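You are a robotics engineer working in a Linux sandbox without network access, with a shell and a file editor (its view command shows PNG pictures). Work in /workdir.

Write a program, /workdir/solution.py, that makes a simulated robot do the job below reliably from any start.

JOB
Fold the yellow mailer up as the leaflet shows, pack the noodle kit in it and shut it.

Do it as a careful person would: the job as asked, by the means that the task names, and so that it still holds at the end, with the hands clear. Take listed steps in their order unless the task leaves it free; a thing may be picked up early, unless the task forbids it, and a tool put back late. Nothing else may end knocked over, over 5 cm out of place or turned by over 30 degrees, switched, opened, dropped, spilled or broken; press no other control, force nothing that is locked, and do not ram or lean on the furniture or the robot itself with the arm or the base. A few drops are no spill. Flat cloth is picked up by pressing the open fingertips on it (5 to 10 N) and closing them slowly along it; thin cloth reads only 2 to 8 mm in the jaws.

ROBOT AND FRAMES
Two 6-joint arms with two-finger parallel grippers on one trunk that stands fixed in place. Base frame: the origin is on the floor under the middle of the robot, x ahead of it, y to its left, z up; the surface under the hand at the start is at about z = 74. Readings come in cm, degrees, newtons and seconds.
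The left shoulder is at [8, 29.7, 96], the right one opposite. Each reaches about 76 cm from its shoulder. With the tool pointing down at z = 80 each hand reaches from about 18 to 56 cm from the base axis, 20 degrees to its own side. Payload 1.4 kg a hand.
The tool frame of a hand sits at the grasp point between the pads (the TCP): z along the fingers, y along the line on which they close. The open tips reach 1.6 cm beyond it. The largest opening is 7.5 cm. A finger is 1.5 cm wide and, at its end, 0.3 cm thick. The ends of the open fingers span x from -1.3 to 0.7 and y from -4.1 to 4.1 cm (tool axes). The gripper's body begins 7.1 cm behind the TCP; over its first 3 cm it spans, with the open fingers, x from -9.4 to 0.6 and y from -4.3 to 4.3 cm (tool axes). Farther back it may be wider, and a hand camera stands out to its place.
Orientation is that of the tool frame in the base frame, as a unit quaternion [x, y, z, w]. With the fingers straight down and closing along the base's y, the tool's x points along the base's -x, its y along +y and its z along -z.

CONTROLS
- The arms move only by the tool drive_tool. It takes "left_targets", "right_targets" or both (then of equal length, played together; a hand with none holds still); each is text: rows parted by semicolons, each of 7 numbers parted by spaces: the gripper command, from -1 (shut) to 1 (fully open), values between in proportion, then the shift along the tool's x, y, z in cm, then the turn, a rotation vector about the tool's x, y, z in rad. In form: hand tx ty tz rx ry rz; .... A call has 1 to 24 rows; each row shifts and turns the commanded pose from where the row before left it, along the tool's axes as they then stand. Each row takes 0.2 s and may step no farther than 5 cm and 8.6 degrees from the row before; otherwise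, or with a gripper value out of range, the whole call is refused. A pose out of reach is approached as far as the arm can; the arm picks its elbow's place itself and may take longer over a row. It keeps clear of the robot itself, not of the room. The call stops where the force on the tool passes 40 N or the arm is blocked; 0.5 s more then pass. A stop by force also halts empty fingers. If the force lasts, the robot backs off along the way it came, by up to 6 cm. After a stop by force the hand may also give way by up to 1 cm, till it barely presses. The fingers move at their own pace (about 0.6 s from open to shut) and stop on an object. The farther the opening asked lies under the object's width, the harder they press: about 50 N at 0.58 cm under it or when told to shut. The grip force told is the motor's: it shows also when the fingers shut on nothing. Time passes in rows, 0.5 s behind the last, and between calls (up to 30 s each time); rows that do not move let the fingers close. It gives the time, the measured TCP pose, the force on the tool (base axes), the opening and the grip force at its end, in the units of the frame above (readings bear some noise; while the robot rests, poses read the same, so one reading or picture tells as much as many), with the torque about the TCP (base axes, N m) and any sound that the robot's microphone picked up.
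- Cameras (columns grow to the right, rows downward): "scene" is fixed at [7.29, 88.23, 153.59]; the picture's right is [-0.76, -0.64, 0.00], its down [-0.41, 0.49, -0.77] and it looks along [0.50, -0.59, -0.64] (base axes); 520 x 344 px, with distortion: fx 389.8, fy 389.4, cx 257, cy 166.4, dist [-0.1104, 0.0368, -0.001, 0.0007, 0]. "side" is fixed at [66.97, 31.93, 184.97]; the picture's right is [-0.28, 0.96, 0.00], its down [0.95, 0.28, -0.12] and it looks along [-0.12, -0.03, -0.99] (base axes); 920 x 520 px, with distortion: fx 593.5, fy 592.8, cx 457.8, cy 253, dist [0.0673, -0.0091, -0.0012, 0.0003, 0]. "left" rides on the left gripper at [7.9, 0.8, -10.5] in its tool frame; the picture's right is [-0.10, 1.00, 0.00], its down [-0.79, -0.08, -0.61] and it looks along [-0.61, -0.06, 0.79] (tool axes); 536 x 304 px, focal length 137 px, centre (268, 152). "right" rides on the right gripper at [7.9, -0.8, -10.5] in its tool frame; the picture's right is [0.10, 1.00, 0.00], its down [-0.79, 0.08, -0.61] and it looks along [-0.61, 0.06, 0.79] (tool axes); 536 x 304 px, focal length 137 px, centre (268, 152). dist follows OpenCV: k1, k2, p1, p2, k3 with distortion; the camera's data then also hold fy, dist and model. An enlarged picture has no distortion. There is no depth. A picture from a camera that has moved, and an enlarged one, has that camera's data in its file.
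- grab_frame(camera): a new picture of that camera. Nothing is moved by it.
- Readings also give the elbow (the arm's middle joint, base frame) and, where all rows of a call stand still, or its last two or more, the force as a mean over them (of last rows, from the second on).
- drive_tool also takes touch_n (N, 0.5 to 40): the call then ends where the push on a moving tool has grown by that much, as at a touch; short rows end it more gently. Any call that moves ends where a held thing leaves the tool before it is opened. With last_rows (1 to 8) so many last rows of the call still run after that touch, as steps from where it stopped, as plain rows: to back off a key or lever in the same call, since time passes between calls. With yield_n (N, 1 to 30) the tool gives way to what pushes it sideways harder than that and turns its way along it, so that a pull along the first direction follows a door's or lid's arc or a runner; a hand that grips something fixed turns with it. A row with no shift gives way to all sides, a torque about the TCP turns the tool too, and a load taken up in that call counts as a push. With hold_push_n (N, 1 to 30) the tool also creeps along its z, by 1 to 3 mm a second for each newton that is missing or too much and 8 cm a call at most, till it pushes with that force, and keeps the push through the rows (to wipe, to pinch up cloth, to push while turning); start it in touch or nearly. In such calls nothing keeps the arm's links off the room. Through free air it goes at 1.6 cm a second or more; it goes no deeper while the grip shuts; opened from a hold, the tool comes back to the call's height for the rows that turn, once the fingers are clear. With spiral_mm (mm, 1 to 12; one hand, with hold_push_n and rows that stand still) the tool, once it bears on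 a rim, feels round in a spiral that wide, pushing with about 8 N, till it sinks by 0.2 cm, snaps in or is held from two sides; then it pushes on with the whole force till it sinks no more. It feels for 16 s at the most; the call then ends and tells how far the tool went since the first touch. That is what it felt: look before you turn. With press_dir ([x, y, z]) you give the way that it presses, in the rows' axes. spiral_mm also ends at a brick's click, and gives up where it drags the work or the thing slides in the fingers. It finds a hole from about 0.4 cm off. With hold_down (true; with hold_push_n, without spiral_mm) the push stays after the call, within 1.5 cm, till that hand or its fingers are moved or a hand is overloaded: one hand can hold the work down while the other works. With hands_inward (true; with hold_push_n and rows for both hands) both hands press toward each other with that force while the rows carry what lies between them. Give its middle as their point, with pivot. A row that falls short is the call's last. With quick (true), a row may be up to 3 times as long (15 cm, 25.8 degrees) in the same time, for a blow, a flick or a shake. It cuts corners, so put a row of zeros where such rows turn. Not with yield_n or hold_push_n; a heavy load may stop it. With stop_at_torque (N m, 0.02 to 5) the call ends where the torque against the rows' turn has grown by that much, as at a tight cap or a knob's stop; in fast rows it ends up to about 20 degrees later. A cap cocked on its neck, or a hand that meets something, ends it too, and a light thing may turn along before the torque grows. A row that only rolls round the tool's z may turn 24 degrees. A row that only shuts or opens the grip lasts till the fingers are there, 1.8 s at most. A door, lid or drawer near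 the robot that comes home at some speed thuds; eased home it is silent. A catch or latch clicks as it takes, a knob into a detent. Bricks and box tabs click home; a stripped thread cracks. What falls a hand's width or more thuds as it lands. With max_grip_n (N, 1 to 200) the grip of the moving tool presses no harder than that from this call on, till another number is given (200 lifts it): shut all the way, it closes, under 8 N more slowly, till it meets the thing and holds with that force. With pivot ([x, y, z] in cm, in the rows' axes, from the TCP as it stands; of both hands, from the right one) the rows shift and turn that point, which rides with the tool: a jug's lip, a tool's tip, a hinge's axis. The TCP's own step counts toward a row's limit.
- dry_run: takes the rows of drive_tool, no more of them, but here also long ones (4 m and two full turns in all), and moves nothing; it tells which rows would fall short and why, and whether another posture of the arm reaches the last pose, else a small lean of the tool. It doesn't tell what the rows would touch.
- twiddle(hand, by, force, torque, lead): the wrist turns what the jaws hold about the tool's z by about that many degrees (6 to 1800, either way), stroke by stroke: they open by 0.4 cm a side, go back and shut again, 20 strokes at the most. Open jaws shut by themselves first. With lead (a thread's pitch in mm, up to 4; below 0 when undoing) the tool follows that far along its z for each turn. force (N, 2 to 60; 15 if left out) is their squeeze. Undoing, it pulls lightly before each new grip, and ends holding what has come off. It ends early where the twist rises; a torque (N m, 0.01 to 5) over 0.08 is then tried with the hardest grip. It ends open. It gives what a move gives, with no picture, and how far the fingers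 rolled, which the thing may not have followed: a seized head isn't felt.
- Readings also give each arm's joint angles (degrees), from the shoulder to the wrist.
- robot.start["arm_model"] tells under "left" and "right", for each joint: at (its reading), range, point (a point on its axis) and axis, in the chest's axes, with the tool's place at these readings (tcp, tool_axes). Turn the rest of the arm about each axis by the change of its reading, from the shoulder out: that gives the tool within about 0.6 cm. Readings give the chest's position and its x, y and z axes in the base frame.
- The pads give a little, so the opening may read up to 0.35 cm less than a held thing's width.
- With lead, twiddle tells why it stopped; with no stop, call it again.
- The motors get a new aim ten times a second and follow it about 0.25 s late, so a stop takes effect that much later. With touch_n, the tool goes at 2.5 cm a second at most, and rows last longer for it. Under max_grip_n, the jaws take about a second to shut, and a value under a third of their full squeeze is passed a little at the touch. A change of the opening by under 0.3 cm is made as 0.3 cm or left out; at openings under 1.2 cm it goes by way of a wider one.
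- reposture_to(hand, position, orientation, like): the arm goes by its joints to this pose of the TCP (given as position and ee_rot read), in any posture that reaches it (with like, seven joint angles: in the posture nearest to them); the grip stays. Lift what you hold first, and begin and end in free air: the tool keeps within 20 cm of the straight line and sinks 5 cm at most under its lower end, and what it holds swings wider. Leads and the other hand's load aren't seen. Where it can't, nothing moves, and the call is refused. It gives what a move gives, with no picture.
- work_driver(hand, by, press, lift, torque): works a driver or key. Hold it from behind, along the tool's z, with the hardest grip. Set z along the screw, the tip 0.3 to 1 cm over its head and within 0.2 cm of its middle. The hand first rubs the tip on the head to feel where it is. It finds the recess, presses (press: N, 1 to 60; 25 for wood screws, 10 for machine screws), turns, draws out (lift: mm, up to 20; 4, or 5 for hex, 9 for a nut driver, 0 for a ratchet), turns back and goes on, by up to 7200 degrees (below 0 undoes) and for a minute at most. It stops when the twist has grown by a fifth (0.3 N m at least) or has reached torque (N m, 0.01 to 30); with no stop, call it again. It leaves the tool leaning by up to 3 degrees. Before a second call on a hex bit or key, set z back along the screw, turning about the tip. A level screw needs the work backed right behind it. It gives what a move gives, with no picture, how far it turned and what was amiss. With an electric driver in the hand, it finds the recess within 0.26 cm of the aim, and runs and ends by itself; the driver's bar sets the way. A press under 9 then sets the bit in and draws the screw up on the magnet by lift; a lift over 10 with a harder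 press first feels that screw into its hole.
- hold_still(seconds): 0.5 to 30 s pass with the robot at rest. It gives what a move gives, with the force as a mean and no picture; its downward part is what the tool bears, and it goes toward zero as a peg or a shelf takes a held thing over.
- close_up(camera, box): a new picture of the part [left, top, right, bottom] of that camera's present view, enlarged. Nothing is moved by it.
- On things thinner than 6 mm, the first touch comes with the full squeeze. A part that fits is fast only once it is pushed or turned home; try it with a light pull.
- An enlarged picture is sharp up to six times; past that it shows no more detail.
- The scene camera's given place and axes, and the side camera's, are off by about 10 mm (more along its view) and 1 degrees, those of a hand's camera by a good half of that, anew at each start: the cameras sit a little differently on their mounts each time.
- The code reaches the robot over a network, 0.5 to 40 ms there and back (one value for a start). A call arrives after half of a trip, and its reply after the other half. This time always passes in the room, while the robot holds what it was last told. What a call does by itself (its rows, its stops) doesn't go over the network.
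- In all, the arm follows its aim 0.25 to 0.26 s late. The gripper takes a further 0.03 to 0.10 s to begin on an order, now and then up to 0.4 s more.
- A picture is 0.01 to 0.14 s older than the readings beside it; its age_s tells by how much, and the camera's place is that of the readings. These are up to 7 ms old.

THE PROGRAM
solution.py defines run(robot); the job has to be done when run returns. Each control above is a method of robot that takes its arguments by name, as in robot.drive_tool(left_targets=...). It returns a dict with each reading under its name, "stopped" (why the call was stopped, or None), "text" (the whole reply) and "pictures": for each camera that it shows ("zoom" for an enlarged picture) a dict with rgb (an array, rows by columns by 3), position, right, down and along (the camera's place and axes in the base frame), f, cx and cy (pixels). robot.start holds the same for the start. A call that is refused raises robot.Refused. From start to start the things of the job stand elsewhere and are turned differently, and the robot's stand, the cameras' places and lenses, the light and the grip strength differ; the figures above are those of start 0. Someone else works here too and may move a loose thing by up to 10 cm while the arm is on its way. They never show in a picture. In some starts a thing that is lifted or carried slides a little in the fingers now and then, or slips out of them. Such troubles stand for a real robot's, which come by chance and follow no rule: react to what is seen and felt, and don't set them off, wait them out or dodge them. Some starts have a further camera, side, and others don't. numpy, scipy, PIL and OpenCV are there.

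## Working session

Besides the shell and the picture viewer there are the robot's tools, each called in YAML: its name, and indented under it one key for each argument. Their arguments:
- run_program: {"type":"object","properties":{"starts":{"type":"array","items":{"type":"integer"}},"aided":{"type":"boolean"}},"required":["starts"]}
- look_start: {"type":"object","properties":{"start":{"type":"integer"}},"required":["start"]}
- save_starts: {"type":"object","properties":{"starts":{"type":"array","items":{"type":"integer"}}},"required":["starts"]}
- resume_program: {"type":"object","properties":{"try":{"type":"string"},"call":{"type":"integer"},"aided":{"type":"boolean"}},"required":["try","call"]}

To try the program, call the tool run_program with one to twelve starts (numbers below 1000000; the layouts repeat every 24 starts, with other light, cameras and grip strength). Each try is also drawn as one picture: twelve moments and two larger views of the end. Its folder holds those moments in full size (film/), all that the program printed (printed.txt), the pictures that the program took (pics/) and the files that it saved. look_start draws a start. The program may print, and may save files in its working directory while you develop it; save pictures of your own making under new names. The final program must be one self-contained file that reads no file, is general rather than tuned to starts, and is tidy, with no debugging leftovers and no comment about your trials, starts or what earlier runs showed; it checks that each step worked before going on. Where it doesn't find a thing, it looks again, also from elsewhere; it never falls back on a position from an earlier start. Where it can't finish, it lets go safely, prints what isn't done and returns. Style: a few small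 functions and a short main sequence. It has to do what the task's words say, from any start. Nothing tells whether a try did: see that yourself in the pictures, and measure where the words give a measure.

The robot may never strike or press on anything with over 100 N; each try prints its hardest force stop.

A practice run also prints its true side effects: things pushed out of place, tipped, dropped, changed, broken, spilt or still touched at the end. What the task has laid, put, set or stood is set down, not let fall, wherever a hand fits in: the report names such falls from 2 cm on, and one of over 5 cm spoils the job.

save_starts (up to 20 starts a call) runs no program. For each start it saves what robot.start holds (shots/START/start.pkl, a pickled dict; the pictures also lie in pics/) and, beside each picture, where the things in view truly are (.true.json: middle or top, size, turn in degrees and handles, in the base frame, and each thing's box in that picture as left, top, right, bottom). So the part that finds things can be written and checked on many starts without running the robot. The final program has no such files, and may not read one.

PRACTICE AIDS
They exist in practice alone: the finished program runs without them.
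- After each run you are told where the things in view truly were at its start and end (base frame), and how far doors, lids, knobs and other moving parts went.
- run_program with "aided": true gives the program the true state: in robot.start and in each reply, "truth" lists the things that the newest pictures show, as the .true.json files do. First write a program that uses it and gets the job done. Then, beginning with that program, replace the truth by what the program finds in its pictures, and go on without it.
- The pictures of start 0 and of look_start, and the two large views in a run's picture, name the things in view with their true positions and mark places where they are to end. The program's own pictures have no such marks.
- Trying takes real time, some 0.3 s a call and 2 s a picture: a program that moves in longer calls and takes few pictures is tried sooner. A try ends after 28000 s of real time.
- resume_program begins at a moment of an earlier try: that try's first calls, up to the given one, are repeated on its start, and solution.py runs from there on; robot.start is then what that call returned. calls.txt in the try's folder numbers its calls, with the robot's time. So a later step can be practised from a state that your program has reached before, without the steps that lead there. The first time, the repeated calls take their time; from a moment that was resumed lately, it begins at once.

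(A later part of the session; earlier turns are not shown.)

View /workdir/v/a.png

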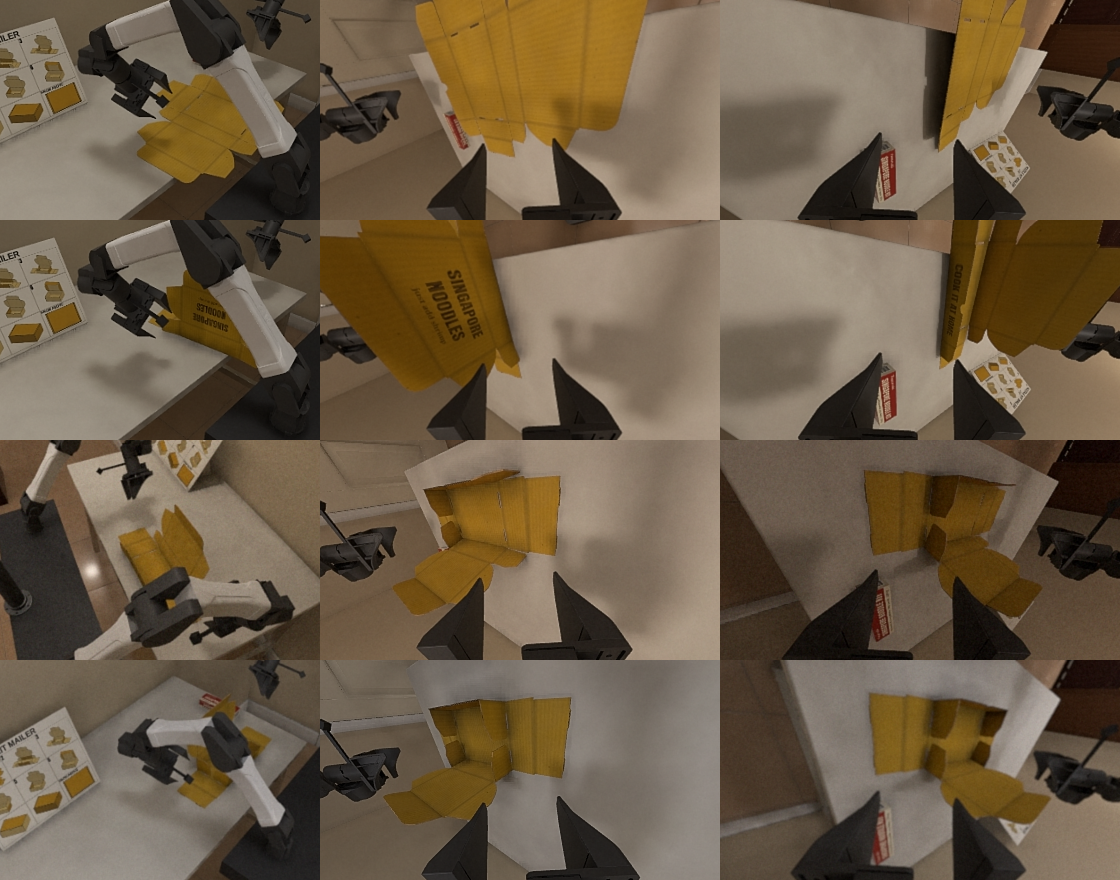

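```bash
cd /workdir && wc -l src/*.py exp.py && cat mk.sh && cat exp.py
```

```text
   90 src/dev.py
   20 src/frame.py
  145 src/looks.py
  295 src/motion.py
  513 src/steps.py
  394 src/steps_089.py
  206 src/vision.py
   35 exp.py
 1698 total
#!/bin/bash
# usage: mk.sh [UNTIL] [trydir:afterstage ...]   (resumes at the stage that follows afterstage)
cd /workdir; cat src/motion.py src/frame.py src/vision.py src/looks.py src/steps.py src/dev.py exp.py > solution.py
echo "UNTIL='$1'" >> solution.py; shift
python3 - "$@" >> solution.py <<'PY'
import sys,glob,re,base64,os
R={}
for arg in sys.argv[1:]:
    run,after=arg.split(':')
    for d in sorted(glob.glob(f'runs/{run}*')):
        n=len([l for l in open(d+'/calls.txt') if l[0].isdigit()]) ;log=open(d+'/log.txt').read()
        for m in re.finditer(r'== %s @(\d+) t=(\d+)'%after,log):
            R[int(m[2])]=after,base64.b64encode(open(f'{d}/cp{m[1]}.pkl','rb').read()).decode()
            c=[l.split() for l in open(d+'/calls.txt') if l[0].isdigit()]
            base=re.search(r'^BASE (\d+)',log,re.M)
            near=[x[0] for x in c if abs(float(x[1])-int(m[2]))<.6]
            print(d,after,'rel',m[1],'t',m[2],'calls at that time',near,file=sys.stderr)
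print(f'RESUME={R!r}')
PY
python3 -m py_compile solution.py
def ears(wall,a): return {f'{h} {wall} ear':a for h in HANDS}
def stages(m):
    arms=m.arms
    if ONCE: attempt.__defaults__=(1,)
    def F(name,step,wanted,also=None): return name,lambda:fold(m,name,step,wanted,also)
    def again(step):
        for _ in range(4):
            try: return step()
            except Trouble as t: note('  trouble',t);let_go(arms)
        raise Trouble('gave up')
    yield 'aside',lambda:again(lambda:set_kit_aside(arms))
    yield 'place',lambda:again(lambda:place_blank(m))
    yield F('raise',lambda:raise_ends(m),{'front':12,'back':4})
    yield F('back',lambda:fold_back_wall(m),{'back':75},{'lid':0,**ears('back',-7)})
    yield F('front',lambda:fold_front_wall(m),{'front':75},ears('front',-7))
    for h in ('right','left'): yield F(h+' ears',lambda:fold_ears(m,h),{h+' front ear':75,h+' back ear':75},{'back':80})
    for h in ('left','right'): yield F(h+' up',lambda:raise_side(m,h),{h+' side':25},{'back':80})
    for h in ('left','right'): yield h+' side',lambda:lock_side(m,h)
    yield F('pack',lambda:pack_kit(m),{})
    yield F('wings',lambda:crease_wings(m),{'left wing':35,'right wing':35})
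    for h in ('right','left'): yield F(h+' wing',lambda:press_wing(m,h),{h+' wing':78})
    yield F('tuck',lambda:crease_tuck(m),{'tuck':45})
    yield F('shut',lambda:shut_lid(m),{},{'lid':90,'tuck':90})
def main(robot):
    after='calibrated'
    if RESUME: m,after=restore(robot,RESUME)
    else:
        arms=Arms(robot);m=Mailer(arms,calibrate(arms));checkpoint(m,'calibrated')
    go=after=='calibrated'
    for name,step in stages(m):
        if go:
            step();checkpoint(m,name)
            if name==UNTIL: break
        go=go or name==after
ONCE=True
```

```bash
cd /workdir && cat src/motion.py src/frame.py
```

```text
import re
from contextlib import contextmanager, suppress
from itertools import cycle, islice, product

import cv2
import numpy as np
from scipy.optimize import least_squares, minimize
from scipy.spatial.transform import Rotation

HANDS = ('left', 'right')
UP = np.array([0., 0., 1.])
TABLE_Z = 74.


class Trouble(Exception):
    """A step that could not be done."""


def vec(*values):
    return np.array(values, float)


def unit(v):
    return v / np.linalg.norm(v)


def sin(degrees):
    return np.sin(np.radians(degrees))


def cos(degrees):
    return np.cos(np.radians(degrees))


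def wrap(degrees):
    return (degrees + 180) % 360 - 180


def rotation(radians):
    return cv2.Rodrigues(np.asarray(radians, float))[0]


def turn(axis, degrees):
    return rotation(np.radians(degrees) * unit(np.asarray(axis, float)))


def turn_between(first, second):
    """The rotation vector from one orientation to another, in the axes of the first."""
    return Rotation.from_matrix(first.T @ second).as_rotvec()


def other(hand):
    return HANDS[hand == 'left']


def tool_axes(camera_side, lean=(0, 0, 0)):
    """A tool that points down, then leans so that the wrist goes the way of lean, by its length in degrees."""
    x = unit(vec(camera_side[0], camera_side[1], 0))
    return rotation(np.radians(np.cross(UP, lean))) @ np.stack([x, np.cross(-UP, x), -UP], 1)


# ---- The arm: a pose is (place of the fingertips' end, orientation) ----

SHOULDER = {'left': vec(6, 30, 96), 'right': vec(6, -30, 96)}
UPPER_ARM, FOREARM, ELBOW_BEND, WRIST = 26.4, 25.23, np.radians(13.75), 7.39
WRIST_TO_TIP, TCP_TO_TIP = vec(4.38, 0, 18.25), vec(0, 0, 1.6)
WIDEST = 7.5
JOINT_LOW = np.radians([-140, -88, 20, -88, -88, -118])
JOINT_HIGH = np.radians([140, 118, 175, 88, 88, 118])
JOINT_STIFFNESS = vec(28000, 28000, 28000, 2200, 1800, 1000)


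def forward(hand, q):
    """The pose at these joint angles, and how the fingertips move with each joint."""
    swing = rotation(q[0] * UP)
    shoulder = SHOULDER[hand] + 2 * swing[:, 0]
    elbow = shoulder + UPPER_ARM * swing @ vec(np.sin(q[1]), 0, np.cos(q[1]))
    fore = q[1] + q[2] - ELBOW_BEND
    pitch_joint = elbow + FOREARM * swing @ vec(np.sin(fore), 0, np.cos(fore))
    pitched = swing @ rotation([0, q[1:4].sum(), 0])
    wrist = pitch_joint + WRIST * pitched[:, 2]
    axes = pitched @ rotation([q[4], 0, 0]) @ rotation([0, 0, q[5]])
    tip = wrist + axes @ WRIST_TO_TIP
    points = np.array([SHOULDER[hand], shoulder, elbow, pitch_joint, wrist, wrist])
    hinges = np.array([UP] + 3 * [swing[:, 1]] + [pitched[:, 0], axes[:, 2]])
    return (tip, axes), np.cross(hinges, tip - points)


def joints(hand, pose):
    """The joint angles of a pose; beyond the arm's length the elbow comes out below its range."""
    wrist = pose[0] - pose[1] @ WRIST_TO_TIP - SHOULDER[hand]
    swing = np.arctan2(wrist[1], wrist[0])
    axes = rotation(-swing * UP) @ pose[1]
    pitch = np.arctan2(axes[0, 2], axes[2, 2]) % (2 * np.pi)
    out = np.hypot(*wrist[:2]) - 2 - WRIST * np.sin(pitch)
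    up = wrist[2] - WRIST * np.cos(pitch)
    bend = np.arccos(np.clip((out ** 2 + up ** 2 - UPPER_ARM ** 2 - FOREARM ** 2) / (2 * UPPER_ARM * FOREARM), -1, 1))
    lift = np.arctan2(out, up) - np.arctan2(FOREARM * np.sin(bend), UPPER_ARM + FOREARM * np.cos(bend))
    elbow = bend + ELBOW_BEND
    return vec(swing, lift, elbow, pitch - lift - elbow,
               np.arcsin(np.clip(-axes[1, 2], -1, 1)), np.arctan2(axes[1, 0], axes[1, 1]))


REST_RATES = {hand: forward(hand, joints(hand, (SHOULDER[hand] + (24, 0, -6), tool_axes((-1, 0)))))[1] for hand in HANDS}


def slack(hand, pose):
    """Degrees by which the pose keeps off the nearest joint limit."""
    q = joints(hand, pose)
    return np.degrees(min((q - JOINT_LOW).min(), (JOINT_HIGH - q).min()))


def nearest_reach(hand, pose):
    """The pose itself or, where a joint would pass its limit, one that turns the tool as little as keeps the fingertips there."""
    if slack(hand, pose) > 3:
        return pose

    def misses(q):
        tip, axes = forward(hand, q)[0]
        return np.r_[tip - pose[0], 2 * turn_between(axes, pose[1])]

    start = np.clip(joints(hand, pose), JOINT_LOW + .06, JOINT_HIGH - .06)
    return forward(hand, least_squares(misses, start, bounds=(JOINT_LOW + .05, JOINT_HIGH - .05)).x)[0]


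def corrected(hand, pose, errors):
    """Where a pose that the motors tell truly lies. The errors are six of the joints and a shift of the fingertips."""
    tip, axes = forward(hand, joints(hand, pose) + errors[:6])[0]
    return tip + errors[6:9] - errors[:6] @ REST_RATES[hand], axes


def for_motors(hand, pose, errors):
    """The pose to ask of the motors."""
    tip = pose[0] - errors[6:9] + errors[:6] @ REST_RATES[hand]
    q = joints(hand, (tip, pose[1]))
    reached, axes = forward(hand, q - errors[:6])[0]
    return nearest_reach(hand, (reached + tip - forward(hand, q)[0][0], axes))


def loaded(hand, pose, force):
    """The aim with which the soft arm stands at a pose while it exerts a force there."""
    q = joints(hand, pose)
    return forward(hand, q + forward(hand, q)[1] @ force / JOINT_STIFFNESS)[0]


def lifted(pose, height):
    return pose[0] + height * UP, pose[1]


def backed(pose, depth):
    return pose[0] - depth * pose[1][:, 2], pose[1]


def swung(pose, point, axis, degrees):
    spin = turn(axis, degrees)
    return point + spin @ (pose[0] - point), spin @ pose[1]


def blend(first, second, share):
    return (first[0] + share * (second[0] - first[0]),
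            first[1] @ rotation(share * turn_between(first[1], second[1])))


def row_text(first, second):
    grip = np.clip(2 * second[2] / WIDEST - 1, -1, 1)
    shift = first[1].T @ (second[0] - second[1] @ TCP_TO_TIP - first[0]) + TCP_TO_TIP
    return ' '.join('%.5f' % v for v in (grip, *shift, *turn_between(first[1], second[1])))


def in_rows(starts, paths, step):
    """Cuts the hands' paths into rows of (fingertips, orientation, opening), leg by leg together."""
    rows = {hand: [starts[hand]] for hand in paths}
    for leg in range(max(map(len, paths.values()))):
        ends = {hand: (rows[hand][-1], (*path[min(leg, len(path) - 1)], rows[hand][-1][2])) for hand, path in paths.items()}
        count = int(np.ceil(max(max(np.linalg.norm(b[0] - a[0]) / step, 1, abs(b[2] - a[2]) / step,
                                    np.linalg.norm(turn_between(a[1], b[1])) / .11) for a, b in ends.values())))
        for hand, (a, b) in ends.items():
            rows[hand] += [(*nearest_reach(hand, blend(a, b, share)), a[2] + share * (b[2] - a[2]))
                           for share in np.arange(1, count + 1) / count]
    return rows


class Arms:
    """Both arms, driven to true poses once their errors are known."""

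    def __init__(self, robot):
        self.robot, self.reply, self.clicks = robot, robot.start, 0
        self.errors = {name: np.zeros(15) for name in (*HANDS, 'scene')}
        self.command = {hand: self.reading(hand) for hand in HANDS}
        self.gap = {hand: WIDEST if self.width(hand) > 4 else 0. for hand in HANDS}

    def call(self, control, **arguments):
        try:
            reply = getattr(self.robot, control)(**arguments)
        except self.robot.Refused as refusal:
            raise Trouble(f'the robot refused: {refusal}') from refusal
        self.clicks += sum(line.count('click') for line in reply['text'].splitlines() if 'heard' in line)
        if 'left_position' in reply:
            self.reply = reply
        return reply

    def reading(self, hand):
        axes = Rotation.from_quat(self.reply[hand + '_ee_rot']).as_matrix()
        return self.reply[hand + '_position'] + axes @ TCP_TO_TIP, axes

    def pose(self, hand):
        return corrected(hand, self.reading(hand), self.errors[hand])

    def aim(self, hand):
        return corrected(hand, self.command[hand], self.errors[hand])

    def lag(self, hand):
        """How far the fingertips are kept from their aim."""
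        return self.aim(hand)[0] - self.pose(hand)[0]

    def force(self, hand):
        return vec(*self.reply[hand + '_ft_force'])

    def width(self, hand):
        return self.reply[hand + '_gripper_width']

    def wait(self, seconds):
        self.call('hold_still', seconds=seconds)

    def move(self, hand, poses, step=3., **options):
        self.move_both({hand: poses}, step, **options)

    def push(self, hand, poses, step, **options):
        """Moves from pose to pose against no more than card's spring."""
        for pose in poses:
            self.move(hand, [pose], step, **options)
            if np.linalg.norm(self.lag(hand)) > 2.2:
                raise Trouble('a hand got caught')

    def move_both(self, paths, step=3., **options):
        """Drives each hand through its poses; a third entry of a pose is the jaws' opening."""
        if any(pose[0][2] < TABLE_Z + 2 and slack(hand, pose) < -4 for hand, path in paths.items() for pose in path):
            raise Trouble('a place on the table is out of reach')
        self.drive({hand: [(*for_motors(hand, pose, self.errors[hand]), *pose[2:]) for pose in path]
                    for hand, path in paths.items()}, step, options)

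    def drive(self, paths, step, options):
        rows = in_rows({hand: (*self.command[hand], self.gap[hand]) for hand in paths}, paths, step)
        total = min(map(len, rows.values())) - 1
        for first in range(0, total, 24):
            last = min(total, first + 24)
            targets = {hand + '_targets': ';'.join(row_text(*rows[hand][k:k + 2]) for k in range(first, last)) for hand in paths}
            reply = self.call('drive_tool', **targets, **options)
            self.command.update({hand: rows[hand][last][:2] for hand in paths})
            self.gap.update({hand: rows[hand][last][2] for hand in paths})
            if reply['stopped']:
                wanted, self.command = self.command, {hand: self.reading(hand) for hand in HANDS}
                if 'left the tool' not in reply['stopped']:
                    raise Trouble('a hand met something: ' + reply['stopped'])
                row = first + int(re.search(r'row (\d+)', reply['stopped']).group(1))
                return self.drive({hand: rows[hand][row:] if hand in paths else [wanted[hand]] for hand in HANDS}, step, options)
            short = re.search(r'out of reach.*?row (\d+).*?short by ([\d.]+) cm', reply['text'])
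            if short:
                for hand in paths:
                    self.command_afresh(hand)
                if float(short[2]) > 2:
                    raise Trouble('a place is out of reach')
                rest = {hand: rows[hand][first + int(short[1]) + 1:] for hand in paths}
                return self.drive(rest, step, options) if all(rest.values()) else None

    def command_afresh(self, hand):
        """Makes the command known again after a call that ended elsewhere than it was told."""
        self.command[hand] = self.reading(hand)
        with suppress(Trouble):
            self.call('reposture_to', hand=hand, position=list(self.reply[hand + '_position']),
                      orientation=list(self.reply[hand + '_ee_rot']))

    def route(self, hand, pose, height):
        """Poses that lead up to a height, across by the joints, and down to a pose."""
        ends = [nearest_reach(hand, (vec(*tip[:2], max(tip[2], TABLE_Z + height)), axes)) for tip, axes in (self.aim(hand), pose[:2])]
        first, last = (joints(hand, end) for end in ends)
        across = [forward(hand, first + share * (last - first))[0] for share in np.linspace(0, 1, 7)]
        return [(vec(*tip[:2], max(tip[2], TABLE_Z + height)), axes) for tip, axes in across] + [pose]

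    def travel(self, poses, height=10.):
        self.move_both({hand: self.route(hand, pose, height) for hand, pose in poses.items()}, step=4.)

    def feel_down(self, poses):
        """Lowers hands from about a centimetre above a surface until they touch it. Gives the poses of touch."""
        self.move_both({hand: [pose] for hand, pose in poses.items()}, step=1.5)
        free = {hand: self.force(hand) for hand in poses}
        touch = {}
        for depth in np.arange(.3, 3.1, .3):
            self.move_both({hand: [lifted(pose, -depth)] for hand, pose in poses.items() if hand not in touch})
            for hand in set(poses) - set(touch):
                if (self.force(hand) - free[hand])[2] > 3.5:
                    touch[hand] = (vec(*poses[hand][0][:2], self.pose(hand)[0][2]), poses[hand][1])
            if len(touch) == len(poses):
                return touch
        raise Trouble('there was nothing to touch under the hand')


class Frame:
    """Where a thing lies on the table. The mailer's x runs along its base and its y toward the lid."""

    def __init__(self, x, y, yaw):
        self.place, self.yaw, self.axes = vec(x, y, TABLE_Z), yaw, turn(UP, yaw)
        self.x, self.y = self.axes[:, 0], self.axes[:, 1]

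    def at(self, x, y, z=0.):
        return self.place + self.axes @ vec(x, y, z)

    def local(self, point):
        return (point - self.place) @ self.axes

    def carry(self, faces):
        return [face @ self.axes.T + self.place for face in faces]

    def toward(self, goal, share):
        return Frame(*(self.place + share * (goal.place - self.place))[:2], self.yaw + share * wrap(goal.yaw - self.yaw))
```

```bash
cd /workdir && cat src/vision.py src/looks.py src/dev.py
```

```text
# ---- What the things look like ----

def both_sides(outline):
    return outline + [(-x, y) for x, y in outline[::-1]]


def both_ends(outline):
    return outline + [(x, -y) for x, y in outline[::-1]]


def blank_panels():
    """Each panel of the flat blank as (the panel that it hangs on, a point of its crease, its way out, its outline)."""
    panels = {
        'base': (None, (0, 0), (0, 1), both_sides([(10.59, -6.6), (10.59, 6.6)])),
        'front': ('base', (0, -6.6), (0, -1), both_sides([(.4, -11.85), (.9, -12.3), (1.05, -12.82), (10.34, -12.82), (10.34, -6.6)])),
        'back': ('base', (0, 6.6), (0, 1), both_sides([(10.34, 6.6), (10.34, 12.82)])),
        'lid': ('back', (0, 12.82), (0, 1), both_sides([(9.76, 12.82), (9.76, 25.77)])),
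        'tuck': ('lid', (0, 25.77), (0, 1), both_sides([(9.3, 25.77), (9.3, 29.3), (8.7, 30.7), (7.3, 31.32)]))}
    ear = [(10.34, 6.84), (16.1, 6.84), (16.45, 7.17), (16.45, 11.1), (14.04, 12.39), (10.34, 12.68)]
    wing = [(9.76, 13), (10.4, 13.1), (11.4, 13.6), (12.88, 15), (14.04, 16.65), (15.06, 18.47), (15.06, 23.32), (9.76, 25.25)]
    for hand, side in SIDE.items():
        for name, parent, outline in [
                ('front ear', 'front', [(x, -y) for x, y in ear]), ('back ear', 'back', ear), ('wing', 'lid', wing),
                ('side', 'base', both_ends([(10.59, 6.7), (16.77, 6.7)])),
                ('rim', hand + ' side', both_ends([(16.77, 6.42), (17.26, 6.42)])),
                ('liner', hand + ' rim', both_ends([(17.26, 6.42), (23.2, 6.1)]))]:
            outline = [(side * x, y) for x, y in outline]
            panels[f'{hand} {name}'] = parent, outline[0], (side, 0), outline
    return panels


def rim_points(corners):
    """Points about a centimetre apart round a polygon; its corners are among them."""
    return np.concatenate([np.linspace(a, b, int(np.linalg.norm(b - a)) + 1, endpoint=False)
                           for a, b in zip(corners, np.roll(corners, -1, 0))])


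SIDE = {'left': -1, 'right': 1}
PANELS = blank_panels()
RIMS = {name: rim_points(np.array([(x, y, 0.) for x, y in panel[3]])) for name, panel in PANELS.items()}


def mailer_faces(folds):
    """The mailer's panels in its own frame, with the creases folded by the given degrees."""
    placed = {None: (np.eye(3), .1 * UP)}
    for name, (parent, (x, y), (dx, dy), _) in PANELS.items():
        axes, shift = placed[parent]
        folded = axes @ turn((dy, -dx, 0), folds.get(name, 0))
        placed[name] = folded, shift + (axes - folded) @ vec(x, y, 0)
    return [RIMS[name] @ placed[name][0].T + placed[name][1] for name in PANELS]


KIT_LENGTH, KIT_WIDTH, KIT_HEIGHT, KIT_STRIPE = 17., 5.6, 3.8, .25


def kit_faces():
    """The red of the kit's top and long sides, each running anticlockwise as seen from outside."""
    x, y, z = KIT_LENGTH / 2, KIT_WIDTH / 2, KIT_HEIGHT
    near, low = KIT_STRIPE * KIT_WIDTH - y, KIT_STRIPE * KIT_HEIGHT
    return [rim_points(np.array(corners)) for corners in (
        [(-x, near, z), (x, near, z), (x, y, z), (-x, y, z)],
        [(-x, -y, low), (x, -y, low), (x, -y, z), (-x, -y, z)], [(x, y, low), (-x, y, low), (-x, y, z), (x, y, z)])]


class View:
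    """A picture with its camera."""

    def __init__(self, name, picture, reading, errors):
        self.name, self.picture, self.reading = name, picture, reading
        self.correct(errors)
        self.rgb = cv2.GaussianBlur(picture['rgb'].astype(np.float32), (0, 0), .7)
        red, green, blue = np.moveaxis(self.rgb + 2, 2, 0)
        self.yellow = (green > 1.7 * blue) & (red < 1.8 * green) & (green > 25)
        printed = ((red > 1.6 * green) & (green < 1.7 * blue) & (red > 35)).astype(np.uint8)
        printed = cv2.morphologyEx(printed, cv2.MORPH_CLOSE, np.ones((3, 3)))
        self.red = np.zeros(printed.shape, np.uint8)
        for patch in cv2.findContours(printed, cv2.RETR_EXTERNAL, cv2.CHAIN_APPROX_SIMPLE)[0]:
            cv2.fillConvexPoly(self.red, cv2.convexHull(patch), 1)
        self.red = self.red > 0
        self.plain = (blue > .3 * np.percentile(blue, 85)) | self.yellow | self.red
        self.proof = {colour: (1.6 * mask - .6 * self.plain).astype(np.float32) for colour, mask in (('yellow', self.yellow), ('red', self.red))}

    def correct(self, errors):
        """Puts the camera where it truly is; the last six errors are those of its mount."""
        place, axes = vec(*self.picture['position']), np.stack([self.picture[key] for key in ('right', 'down', 'along')], 1)
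        if self.name in HANDS:
            tip, tool = corrected(self.name, self.reading, errors)
            spin = tool @ self.reading[1].T
            place, axes = tip + spin @ (place - self.reading[0]), spin @ axes
        self.place, self.axes = place + axes @ errors[9:12], axes @ rotation(errors[12:])

    def pixels(self, points):
        picture = self.picture
        local = (points - self.place) @ self.axes
        x, y = np.moveaxis(np.clip(local[..., :2] / np.maximum(local[..., 2:], .5), -9, 9), -1, 0)
        k1, k2, p1, p2, _ = picture.get('dist', np.zeros(5))
        square = np.minimum(x * x + y * y, 2)
        scale = 1 + k1 * square + k2 * square ** 2
        x, y = x * scale + 2 * p1 * x * y + p2 * (square + 2 * x * x), y * scale + 2 * p2 * x * y + p1 * (square + 2 * y * y)
        return np.stack([picture['cx'] - .5 + picture['f'] * x, picture['cy'] - .5 + picture.get('fy', picture['f']) * y], -1)

    def sample(self, image, pixels):
        """An image's values at pixels given as a table; 0 outside the picture."""
        return cv2.remap(image.astype(np.float32), pixels.astype(np.float32), None, cv2.INTER_LINEAR)

    def drawn(self, faces, colour):
        """The pixels that the faces cover; the kit's show from outside only."""
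        mask = np.zeros(self.yellow.shape, np.uint8)
        for face in faces:
            corners = np.round(16 * self.pixels(face)).astype(np.int32)
            if colour == 'yellow' or cv2.contourArea(corners, oriented=True) < 0:
                cv2.fillPoly(mask, [corners], 1, shift=4)
        return mask

    def outline(self, faces, colour, reach):
        """Looks for the colour's edge across the faces' silhouette. Gives the numbers of the points that have one,
        their normals and where it lies, and how many points should have one."""
        rims = [self.pixels(face) for face in faces]
        points = np.concatenate(rims)
        along = np.concatenate([np.roll(rim, -1, 0) - np.roll(rim, 1, 0) for rim in rims])
        normals = along[:, ::-1] * (1, -1) / (np.linalg.norm(along, axis=1, keepdims=True) + 1e-9)
        across = lambda offsets: points[:, None] + normals[:, None] * offsets[:, None]
        covered = self.sample(self.drawn(faces, colour), across(vec(-3.5, -2, 2, 3.5))).reshape(-1, 2, 2).mean(2)
        normals *= np.sign(covered[:, :1] - covered[:, 1:])
        silhouette = np.abs(covered[:, 0] - covered[:, 1]) > .9
        offsets = np.arange(-reach - 2, reach + 2.1, .5)
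        tint = self.rgb @ {'yellow': vec(0, 1, -1), 'red': vec(1, -1.3, 0)}[colour]
        proof, tint = (self.sample(image, across(offsets)) for image in (self.proof[colour], tint))
        drop = np.clip(tint[:, 3:-5] - tint[:, 5:-3], 0, None) * (proof[:, :-8] > .4) * (proof[:, 8:] < -.3)
        offsets = offsets[4:-4]
        peak = offsets[np.argmax(drop / (1 + (offsets / reach) ** 2), 1)]
        weight = drop ** 2 * (np.abs(offsets - peak[:, None]) < 1.6)
        found = np.flatnonzero(silhouette & (weight.sum(1) > 0))
        shift = weight[found] @ offsets / weight[found].sum(1)
        in_sight = self.sample(self.plain, across(np.arange(-3., 4))).min(1) > .5
        return found, normals[found], points[found] + shift[:, None] * normals[found], (silhouette & in_sight).sum()


def fit(views, colour, arrange, guess, spread, reaches=(14, 9, 5, 3, 3)):
    """Finds the values with which the silhouettes of the faces that arrange gives lie on the colour's edges.
    Gives the values and the share of the silhouettes that agrees."""
    guess = values = vec(*guess)
    for reach in reaches:
        faces = arrange(values)
        edges = [view.outline(faces, colour, reach) for view in views]

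        def misses(trial):
            points = np.concatenate(arrange(trial))
            return np.concatenate([((view.pixels(points[found]) - spots) * normals).sum(1)
                                   for view, (found, normals, spots, _) in zip(views, edges)])

        def costs(trial):
            miss, scale = misses(trial), reach / 4
            return np.r_[np.sign(miss) * scale * np.sqrt(np.log1p((miss / scale) ** 2)), (trial - guess) / spread]

        values = least_squares(costs, values, x_scale=spread, max_nfev=6).x
    return values, (np.abs(misses(values)) < 1.8).sum() / max(30, sum(edge[3] for edge in edges))


def search(views, colour, faces, xs, ys, yaws):
    """The best of a grid of frames for the faces, by how much of them falls on their colour."""
    points = np.concatenate([face.mean(0) + share * (face[start::2 * len(faces) // 4 + 1] - face.mean(0)) for face in faces
                             for start, share in ((0, .9), (4, .5))])
    places = np.array([(x, y, TABLE_Z) for x in xs for y in ys])
    scores = [sum(view.sample(view.proof[colour], view.pixels(places[:, None] + points @ turn(UP, yaw).T)).mean(1)
                  for view in views) for yaw in yaws]
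    yaw, place = np.unravel_index(np.argmax(scores), np.shape(scores))
    return Frame(*places[place, :2], yaws[yaw])


def cover(views, colour, faces):
    """Grows with each pixel of their colour that the faces cover and falls with each of another."""
    return sum(cv2.sumElems(view.proof[colour] * view.drawn(faces, colour))[0] for view in views)


def climb(score, guess, steps):
    """The values near a guess that score best."""
    values = vec(*guess)
    for size in (1, .5, .2):
        simplex = np.vstack([values, values + size * np.diag(steps)])
        values = minimize(lambda v: -score(v), values, method='Nelder-Mead', options=dict(initial_simplex=simplex, xatol=.03, fatol=3)).x
    return values


ARM_SPREAD = np.r_[np.radians([1, 1, 1, 4, 2, 2]), .3, .3, .3, .8, .5, .9, np.radians([.5, .5, .5])]
SCENE_SPREAD = np.r_[1, 1, 2, np.radians([1, 1, 1])]


def fit_errors(views, frame):
    """Finds the errors of both arms and their cameras and of the scene camera from views of the flat blank.
    Gives them, the blank's frame and the share of its silhouettes that agrees."""
    flat = mailer_faces({})

    def errors(values):
        return {'left': values[3:18], 'right': values[18:33], 'scene': np.r_[np.zeros(9), values[33:]]}

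    def arrange(values):
        for view in views:
            view.correct(errors(values)[view.name])
        return Frame(*values[:3]).carry(flat)

    spread = np.r_[9, 9, 20, ARM_SPREAD, ARM_SPREAD, SCENE_SPREAD] / 6
    values, share = fit(views, 'yellow', arrange, np.r_[frame.place[:2], frame.yaw, np.zeros(36)], spread, (25, 18, 12, 8, 5, 4))
    return errors(values), Frame(*values[:3]), share


# ---- Looking ----

OVER_LID = 27.
SWINGS = 0, 30, 15


def toward_shoulder(hand, point):
    return unit((SHOULDER[hand] - point) * (1, 1, 0))


def leaning(hand, poses_at, least=0):
    """The poses at the least lean of the tool with which the hand reaches all of them, or comes nearest to it."""
    return poses_at(max(range(least, 61, 5), key=lambda lean: min(8, *(slack(hand, pose) for pose in poses_at(lean)))))


def take_view(arms, camera):
    picture = arms.call('grab_frame', camera=camera)['pictures'][camera]
    return View(camera, picture, arms.reading(camera) if camera in HANDS else None, arms.errors[camera])


def stand_by(arms, hands=HANDS, swing=0):
    """Takes hands aside, to where their cameras look in on the work."""
    def pose(side):
        out = vec(-sin(swing), -side * cos(swing), 0)
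        return vec(44, 0, TABLE_Z + 15) + 26 * out, tool_axes(side * np.cross(out, UP), 40 * out), WIDEST

    poses = {hand: pose(SIDE[hand]) for hand in hands if np.linalg.norm(arms.aim(hand)[0] - pose(SIDE[hand])[0]) > .5}
    if poses:
        arms.travel(poses, OVER_LID)


def survey_poses(hand, target, count=12):
    """Poses from which a hand's camera sees a place, as unlike in their joints as can be."""
    dice, side, poses = np.random.default_rng(0), -SIDE[hand], []
    for x, y, z, roll, lean, way in dice.uniform((30, -10, 10, 0, 0, 0), (47, 24, 16, 360, 62, 360), (4000, 6)):
        tip, axes = vec(x, side * y, TABLE_Z + z), tool_axes((cos(roll), sin(roll)), lean * vec(cos(way), sin(way), 0))
        camera, gaze, wrist = tip + axes @ (7.9, 0, -12.1), axes @ (-.61, 0, .79), tip - axes @ WRIST_TO_TIP
        if (camera[2] > TABLE_Z + 14 and gaze[2] < -.35 and gaze @ unit(target - camera) > .6 and wrist[0] > 24
                and side * wrist[1] > -8 and slack(hand, (tip, axes)) > 8):
            poses.append((tip, axes))
    angles, chosen = np.array([joints(hand, pose) for pose in poses]), [0]
    while len(chosen) < count:
        chosen.append(np.linalg.norm(angles[:, None] - angles[chosen], axis=2).min(1).argmax())
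    return [poses[k] for k in sorted(chosen, key=lambda k: angles[k, 5])]


def search_mailer(views, folds):
    return search(views, 'yellow', mailer_faces(folds), np.arange(26, 67, 2.5), np.arange(-25, 51, 2.5), range(0, 360, 10))


def calibrate(arms):
    """Looks at the flat blank from many poses, which tells the errors of the arms and cameras. Gives the blank's frame."""
    for swing in SWINGS:
        stand_by(arms, swing=swing)
        views = [take_view(arms, camera) for camera in ('scene', *HANDS)]
        frame = search_mailer(views, {})
        for hand in HANDS:
            arms.travel({other(hand): (vec(25, 42 * SIDE[hand], TABLE_Z + 18), tool_axes((-1, 0)))}, 14)
            for pose in survey_poses(hand, frame.at(0, 6)):
                arms.travel({hand: pose}, 13)
                views.append(take_view(arms, hand))
        errors, frame, share = fit_errors(views, search_mailer(views, {}))
        note('calibrated', share, *[np.r_[np.degrees(errors[h][:6]), errors[h][6:12]].round(1) for h in HANDS])  #dev
        if share > .75:
            arms.errors = errors
            return frame
    raise Trouble('the flat mailer was not found')


class Mailer:
    """Where the mailer lies and how far its creases are folded."""

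    def __init__(self, arms, frame):
        self.arms, self.frame, self.folds = arms, frame, {}

    def look(self, expected=None, hands=HANDS):
        """Finds the mailer anew; expected tells of the creases that have been worked on since the last look."""
        for swing in SWINGS:
            stand_by(self.arms, hands, swing)
            views = [take_view(self.arms, camera) for camera in ('scene', *hands)]
            if (self.match(views, self.frame, expected or {})
                    or self.match(views, search_mailer(views, {**self.folds, **(expected or {})}), expected or {})):
                return self.frame
        raise Trouble('the mailer is not to be made out')

    def match(self, views, frame, expected):
        folds = {**self.folds, **expected}

        def score(place, changes):
            return cover(views, 'yellow', Frame(*place).carry(mailer_faces({**folds, **changes})))

        place = *frame.place[:2], frame.yaw
        for _ in range(2):
            for name, angle in expected.items():
                folds[name] = max(range(-30, 125, 5), key=lambda trial: score(place, {name: trial}) - abs(trial - angle))
            place = climb(lambda trial: score(trial, {}), place, (1.5, 1.5, 6))
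        values, share = fit(views, 'yellow', lambda v: Frame(*v[:3]).carry(mailer_faces(dict(zip(folds, v[3:])))),
                            (*place, *folds.values()), (1, 1, 3) + (2,) * len(folds), (7, 4, 3))
        compare(self.arms, values, folds, share);keep(self, views, expected)  #dev
        if CHEAT and share > .5: self.frame, self.folds = Frame(*values[:3]), {n: TRUTH[n]['now'] for n in folds if n in TRUTH}; return True  #dev
        if share > .7:
            self.frame, self.folds = Frame(*values[:3]), dict(zip(folds, values[3:]))
        return share > .7


def match_kit(views, xs, ys):
    """The kit's frame, if it is in the views."""
    faces = kit_faces()
    near = search(views, 'red', faces[:1], xs, ys, range(0, 180, 12))
    score = lambda values: cover(views, 'red', Frame(*values).carry(faces))
    starts = (*near.place[:2], near.yaw), (*near.at(0, KIT_STRIPE * KIT_WIDTH)[:2], near.yaw + 180)
    best = max((climb(score, start, (2, 2, 10)) for start in starts), key=score)
    area = sum((view.drawn(Frame(*best).carry(faces), 'red') & view.plain).sum() for view in views)
    compare_kit(best, score(best), area)  #dev
    return Frame(*best) if score(best) > 100 + .3 * area else None


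def look_at_kit(arms, spot):
    """Looks at a place from two sides with the right hand."""
    views = []
    for swing in (40, -40):
        side = turn(UP, swing) @ toward_shoulder('right', spot)
        poses_at = lambda lean: [backed((spot + 2 * UP, tool_axes(side, 12 * side + lean * toward_shoulder('right', spot))), 16)]
        arms.travel({'right': leaning('right', poses_at)[0]}, 12)
        views.append(take_view(arms, 'right'))
    return views


def find_kit(arms, spot=None):
    """Finds the kit from close by: at a place where it should be, or else anywhere on the table."""
    for elsewhere in (vec(48, -15, TABLE_Z), vec(62, -15, TABLE_Z), vec(38, -28, TABLE_Z), vec(50, 5, TABLE_Z)):
        if spot is None:
            views = [take_view(arms, 'scene'), take_view(arms, 'left')] + look_at_kit(arms, elsewhere)
            spot = search(views, 'red', kit_faces()[:1], np.arange(24, 82, 1.5), np.arange(-45, 40, 1.5), range(0, 180, 15)).place
        for _ in range(2):
            kit = match_kit(look_at_kit(arms, spot), *(middle + np.arange(-15, 16, 1.5) for middle in spot[:2]))
            if kit is None or np.linalg.norm(kit.place - spot) < 5:
                break
            spot = kit.place
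        if kit is not None:
            return kit
        spot = None
    raise Trouble('the noodle kit was not found')


np.set_printoptions(precision=2,suppress=True,linewidth=200)
import pickle
_LOG=open('log.txt','w')
def note(*a):
    _LOG.write(' '.join(('%.2f'%x if isinstance(x,float) else str(x)) for x in a)+'\n');_LOG.flush()
VERBOSE=False;TRUTH={};NCALL=[0];QUIET=False
NAMES={'front wall':'front','back wall':'back','tuck flap':'tuck','lid wing':'wing','outer wall':'side','wall top':'rim','inner wall':'liner'}
def myname(n):
    n=n.replace('yellow mailer ','')
    for a,b in NAMES.items(): n=n.replace(a,b)
    return n
def ab(n): return ''.join(w[0].upper() for w in n.split()[:-1])+n.split()[-1][:2]
_call=Arms.call
def _dcall(self,control,**k):
    r=_call(self,control,**k);NCALL[0]+=1
    for t in r.get('truth',[]) or []: TRUTH[myname(t['name'])]=dict(t,at=NCALL[0])
    extra=[l for l in r['text'].split('\n') if not l.startswith(('stops so','stopped in','time','left_','right_','chest','left joints','right joints'))]
    if control in('grab_frame','close_up') and 'heard' in r['text']: note('  !heard in picture',r['text'])
    if control not in('grab_frame','close_up') and (extra or r['stopped']): note('  !#%d'%NCALL[0],r['stopped'] or '',*extra)
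    return r
Arms.call=_dcall
def true_frame():
    m=TRUTH['yellow mailer'];return Frame(m['centre'][0],m['centre'][1],m['yaw'])
LAST={};SIDECAM=[True]
def angles(arms,tag='',cam='side',hands=(),full=False):
    if QUIET or 'truth' not in arms.robot.start: return note(f'#{NCALL[0]} {tag}',*['%s w%.2f'%(h[0],arms.width(h)) for h in hands])
    if cam=='side' and SIDECAM[0]:
        try: r=arms.call('grab_frame',camera=cam)
        except Trouble: SIDECAM[0]=False
    if cam!='side' or not SIDECAM[0]: r=arms.call('grab_frame',camera='scene' if cam=='side' else cam)
    m=TRUTH['yellow mailer']
    now={ab(myname(t['name'])):t['now'] for t in r['truth'] if 'now' in t}
    M=(*m['centre'][:2],m['yaw'],m['tilt']);txt=''
    if 'M' not in LAST or np.abs(np.subtract(M,LAST['M'])).max()>.25 or full: txt='M(%.1f %.1f %d %d) '%M;LAST['M']=M
    for k in sorted(now):
        if abs(now[k]-LAST.get(k,0))>1.5 or (full and abs(now[k])>1.5): txt+=f'{k}={now[k]:.0f} ';LAST[k]=now[k]
    note(f'#{NCALL[0]} {tag}:',txt,*[state(arms,h) for h in hands])
    return true_frame()
def state(arms,h):
    f=true_frame();p=arms.pose(h)[0];s=lambda v,n=1:'('+' '.join('%.*f'%(n,x) for x in v)+')'
    return '| %s%s lag%s F%s'%(h[0],s(f.local(p)),s(arms.lag(h)@f.axes),s(f.axes.T@arms.force(h),0))+(' w%.2f'%arms.width(h) if arms.width(h)>.01 else '')
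def compare(arms,v,folds,share):
    est=dict(zip(folds,v[3:]))
    if 'yellow mailer' not in TRUTH: return note(f'#{NCALL[0]} LOOK %.2f (%.1f %.1f %.0f)'%(share,*v[:3]),*['%s=%.0f'%(ab(n),a) for n,a in est.items()])
    f=true_frame();m=TRUTH['yellow mailer'];old=lambda t:'?' if t['at']<NCALL[0]-3 else ''
    note(f'#{NCALL[0]} LOOK %.2f (%.1f %.1f %.0f) err(%.1f %.1f %.1f)%s'%(share,*v[:3],*(v[:2]-f.place[:2]),wrap(v[2]-f.yaw),old(m)),
         *['%s=%.0f/%.0f%s'%(ab(n),est.get(n,0),t['now'],old(t)) for n,t in sorted(TRUTH.items()) if 'now' in t and (abs(est.get(n,0)-t['now'])>4 or abs(t['now']-LAST.get('L'+n,0))>3)])
    for n,t in TRUTH.items():
        if 'now' in t: LAST['L'+n]=t['now']
CHEAT=True
def keep(m,views,expected):
    if 'yellow mailer' in TRUTH:
        f=true_frame();pickle.dump(dict(views=[(v.name,v.picture,v.reading) for v in views],errors=m.arms.errors,frame=(*m.frame.place[:2],m.frame.yaw),folds=m.folds,expected=expected,
            true=(*f.place[:2],f.yaw),now={n:(t['now'],NCALL[0]-t['at']) for n,t in TRUTH.items() if 'now' in t}),open(f'look{NCALL[0]}.pkl','wb'))
def compare_kit(v,score,area):
    k=TRUTH.get('noodle kit')
    note(f'#{NCALL[0]} KIT',v,'score %d/%d'%(score,area),*(['err',v[:2]-k['centre'][:2],round(wrap(v[2]-k['yaw'])),k['centre'][2],k.get('tilt')] if k else []))
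_move=Arms.move_both
def _dmove(self,paths,*a,**k):
    for h,p in paths.items():
        s=[slack(h,x) if x[0][2]<TABLE_Z+25 else 99 for x in p];i=int(np.argmin(s))
        if s[i]<1: note('  !slack #%d'%NCALL[0],h,'%d/%d'%(i,len(p)),round(s[i]),np.degrees(joints(h,p[i])).round(),p[i][0].round())
    return _move(self,paths,*a,**k)
Arms.move_both=_dmove
def sync(arms):
    for h in HANDS: arms.command_afresh(h)
def peek(arms,cam,point,half=24):
    p=arms.call('grab_frame',camera=cam)['pictures'][cam];d=point-vec(*p['position'])
    u=p['cx']+p['f']*(d@p['right'])/(d@p['along']);v=p['cy']+p['f']*(d@p['down'])/(d@p['along'])
    return arms.call('close_up',camera=cam,box=[int(u-half*1.5),int(v-half),int(u+half*1.5),int(v+half)])
def true_kit(arms,cam='right'):
    if 'truth' not in arms.robot.start: return
    _=arms.call('grab_frame',camera=cam);m=TRUTH['noodle kit'];k=Frame(m['centre'][0],m['centre'][1],m['yaw'])
    note('kit',m['centre'],m['yaw'],m.get('tilt'),'seen' if m['at']==NCALL[0] else 'STALE','local',true_frame().local(k.place),wrap(2*(k.yaw-true_frame().yaw))/2);return k
def checkpoint(mailer,tag):
    """Saves what a resumed run needs."""
    a=mailer.arms;note(f'== {tag} @{NCALL[0]} t={a.reply["time"]:.0f}')
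    pickle.dump((a.errors,a.command,a.gap,(*mailer.frame.place[:2],mailer.frame.yaw),mailer.folds),open(f'cp{NCALL[0]}.pkl','wb'))
def restore(robot,table):
    import base64
    after,b64=table[min(table,key=lambda t:abs(t-robot.start['time']))]
    errors,command,gap,f,folds=pickle.loads(base64.b64decode(b64))
    arms=Arms(robot);arms.errors,arms.command,arms.gap=errors,command,gap;m=Mailer(arms,Frame(*f));m.folds=folds;return m,after
def run(robot):
    try: main(robot)
    except Trouble as e: note('TROUBLE',e)
    except Exception:
        import traceback;note(traceback.format_exc())
```

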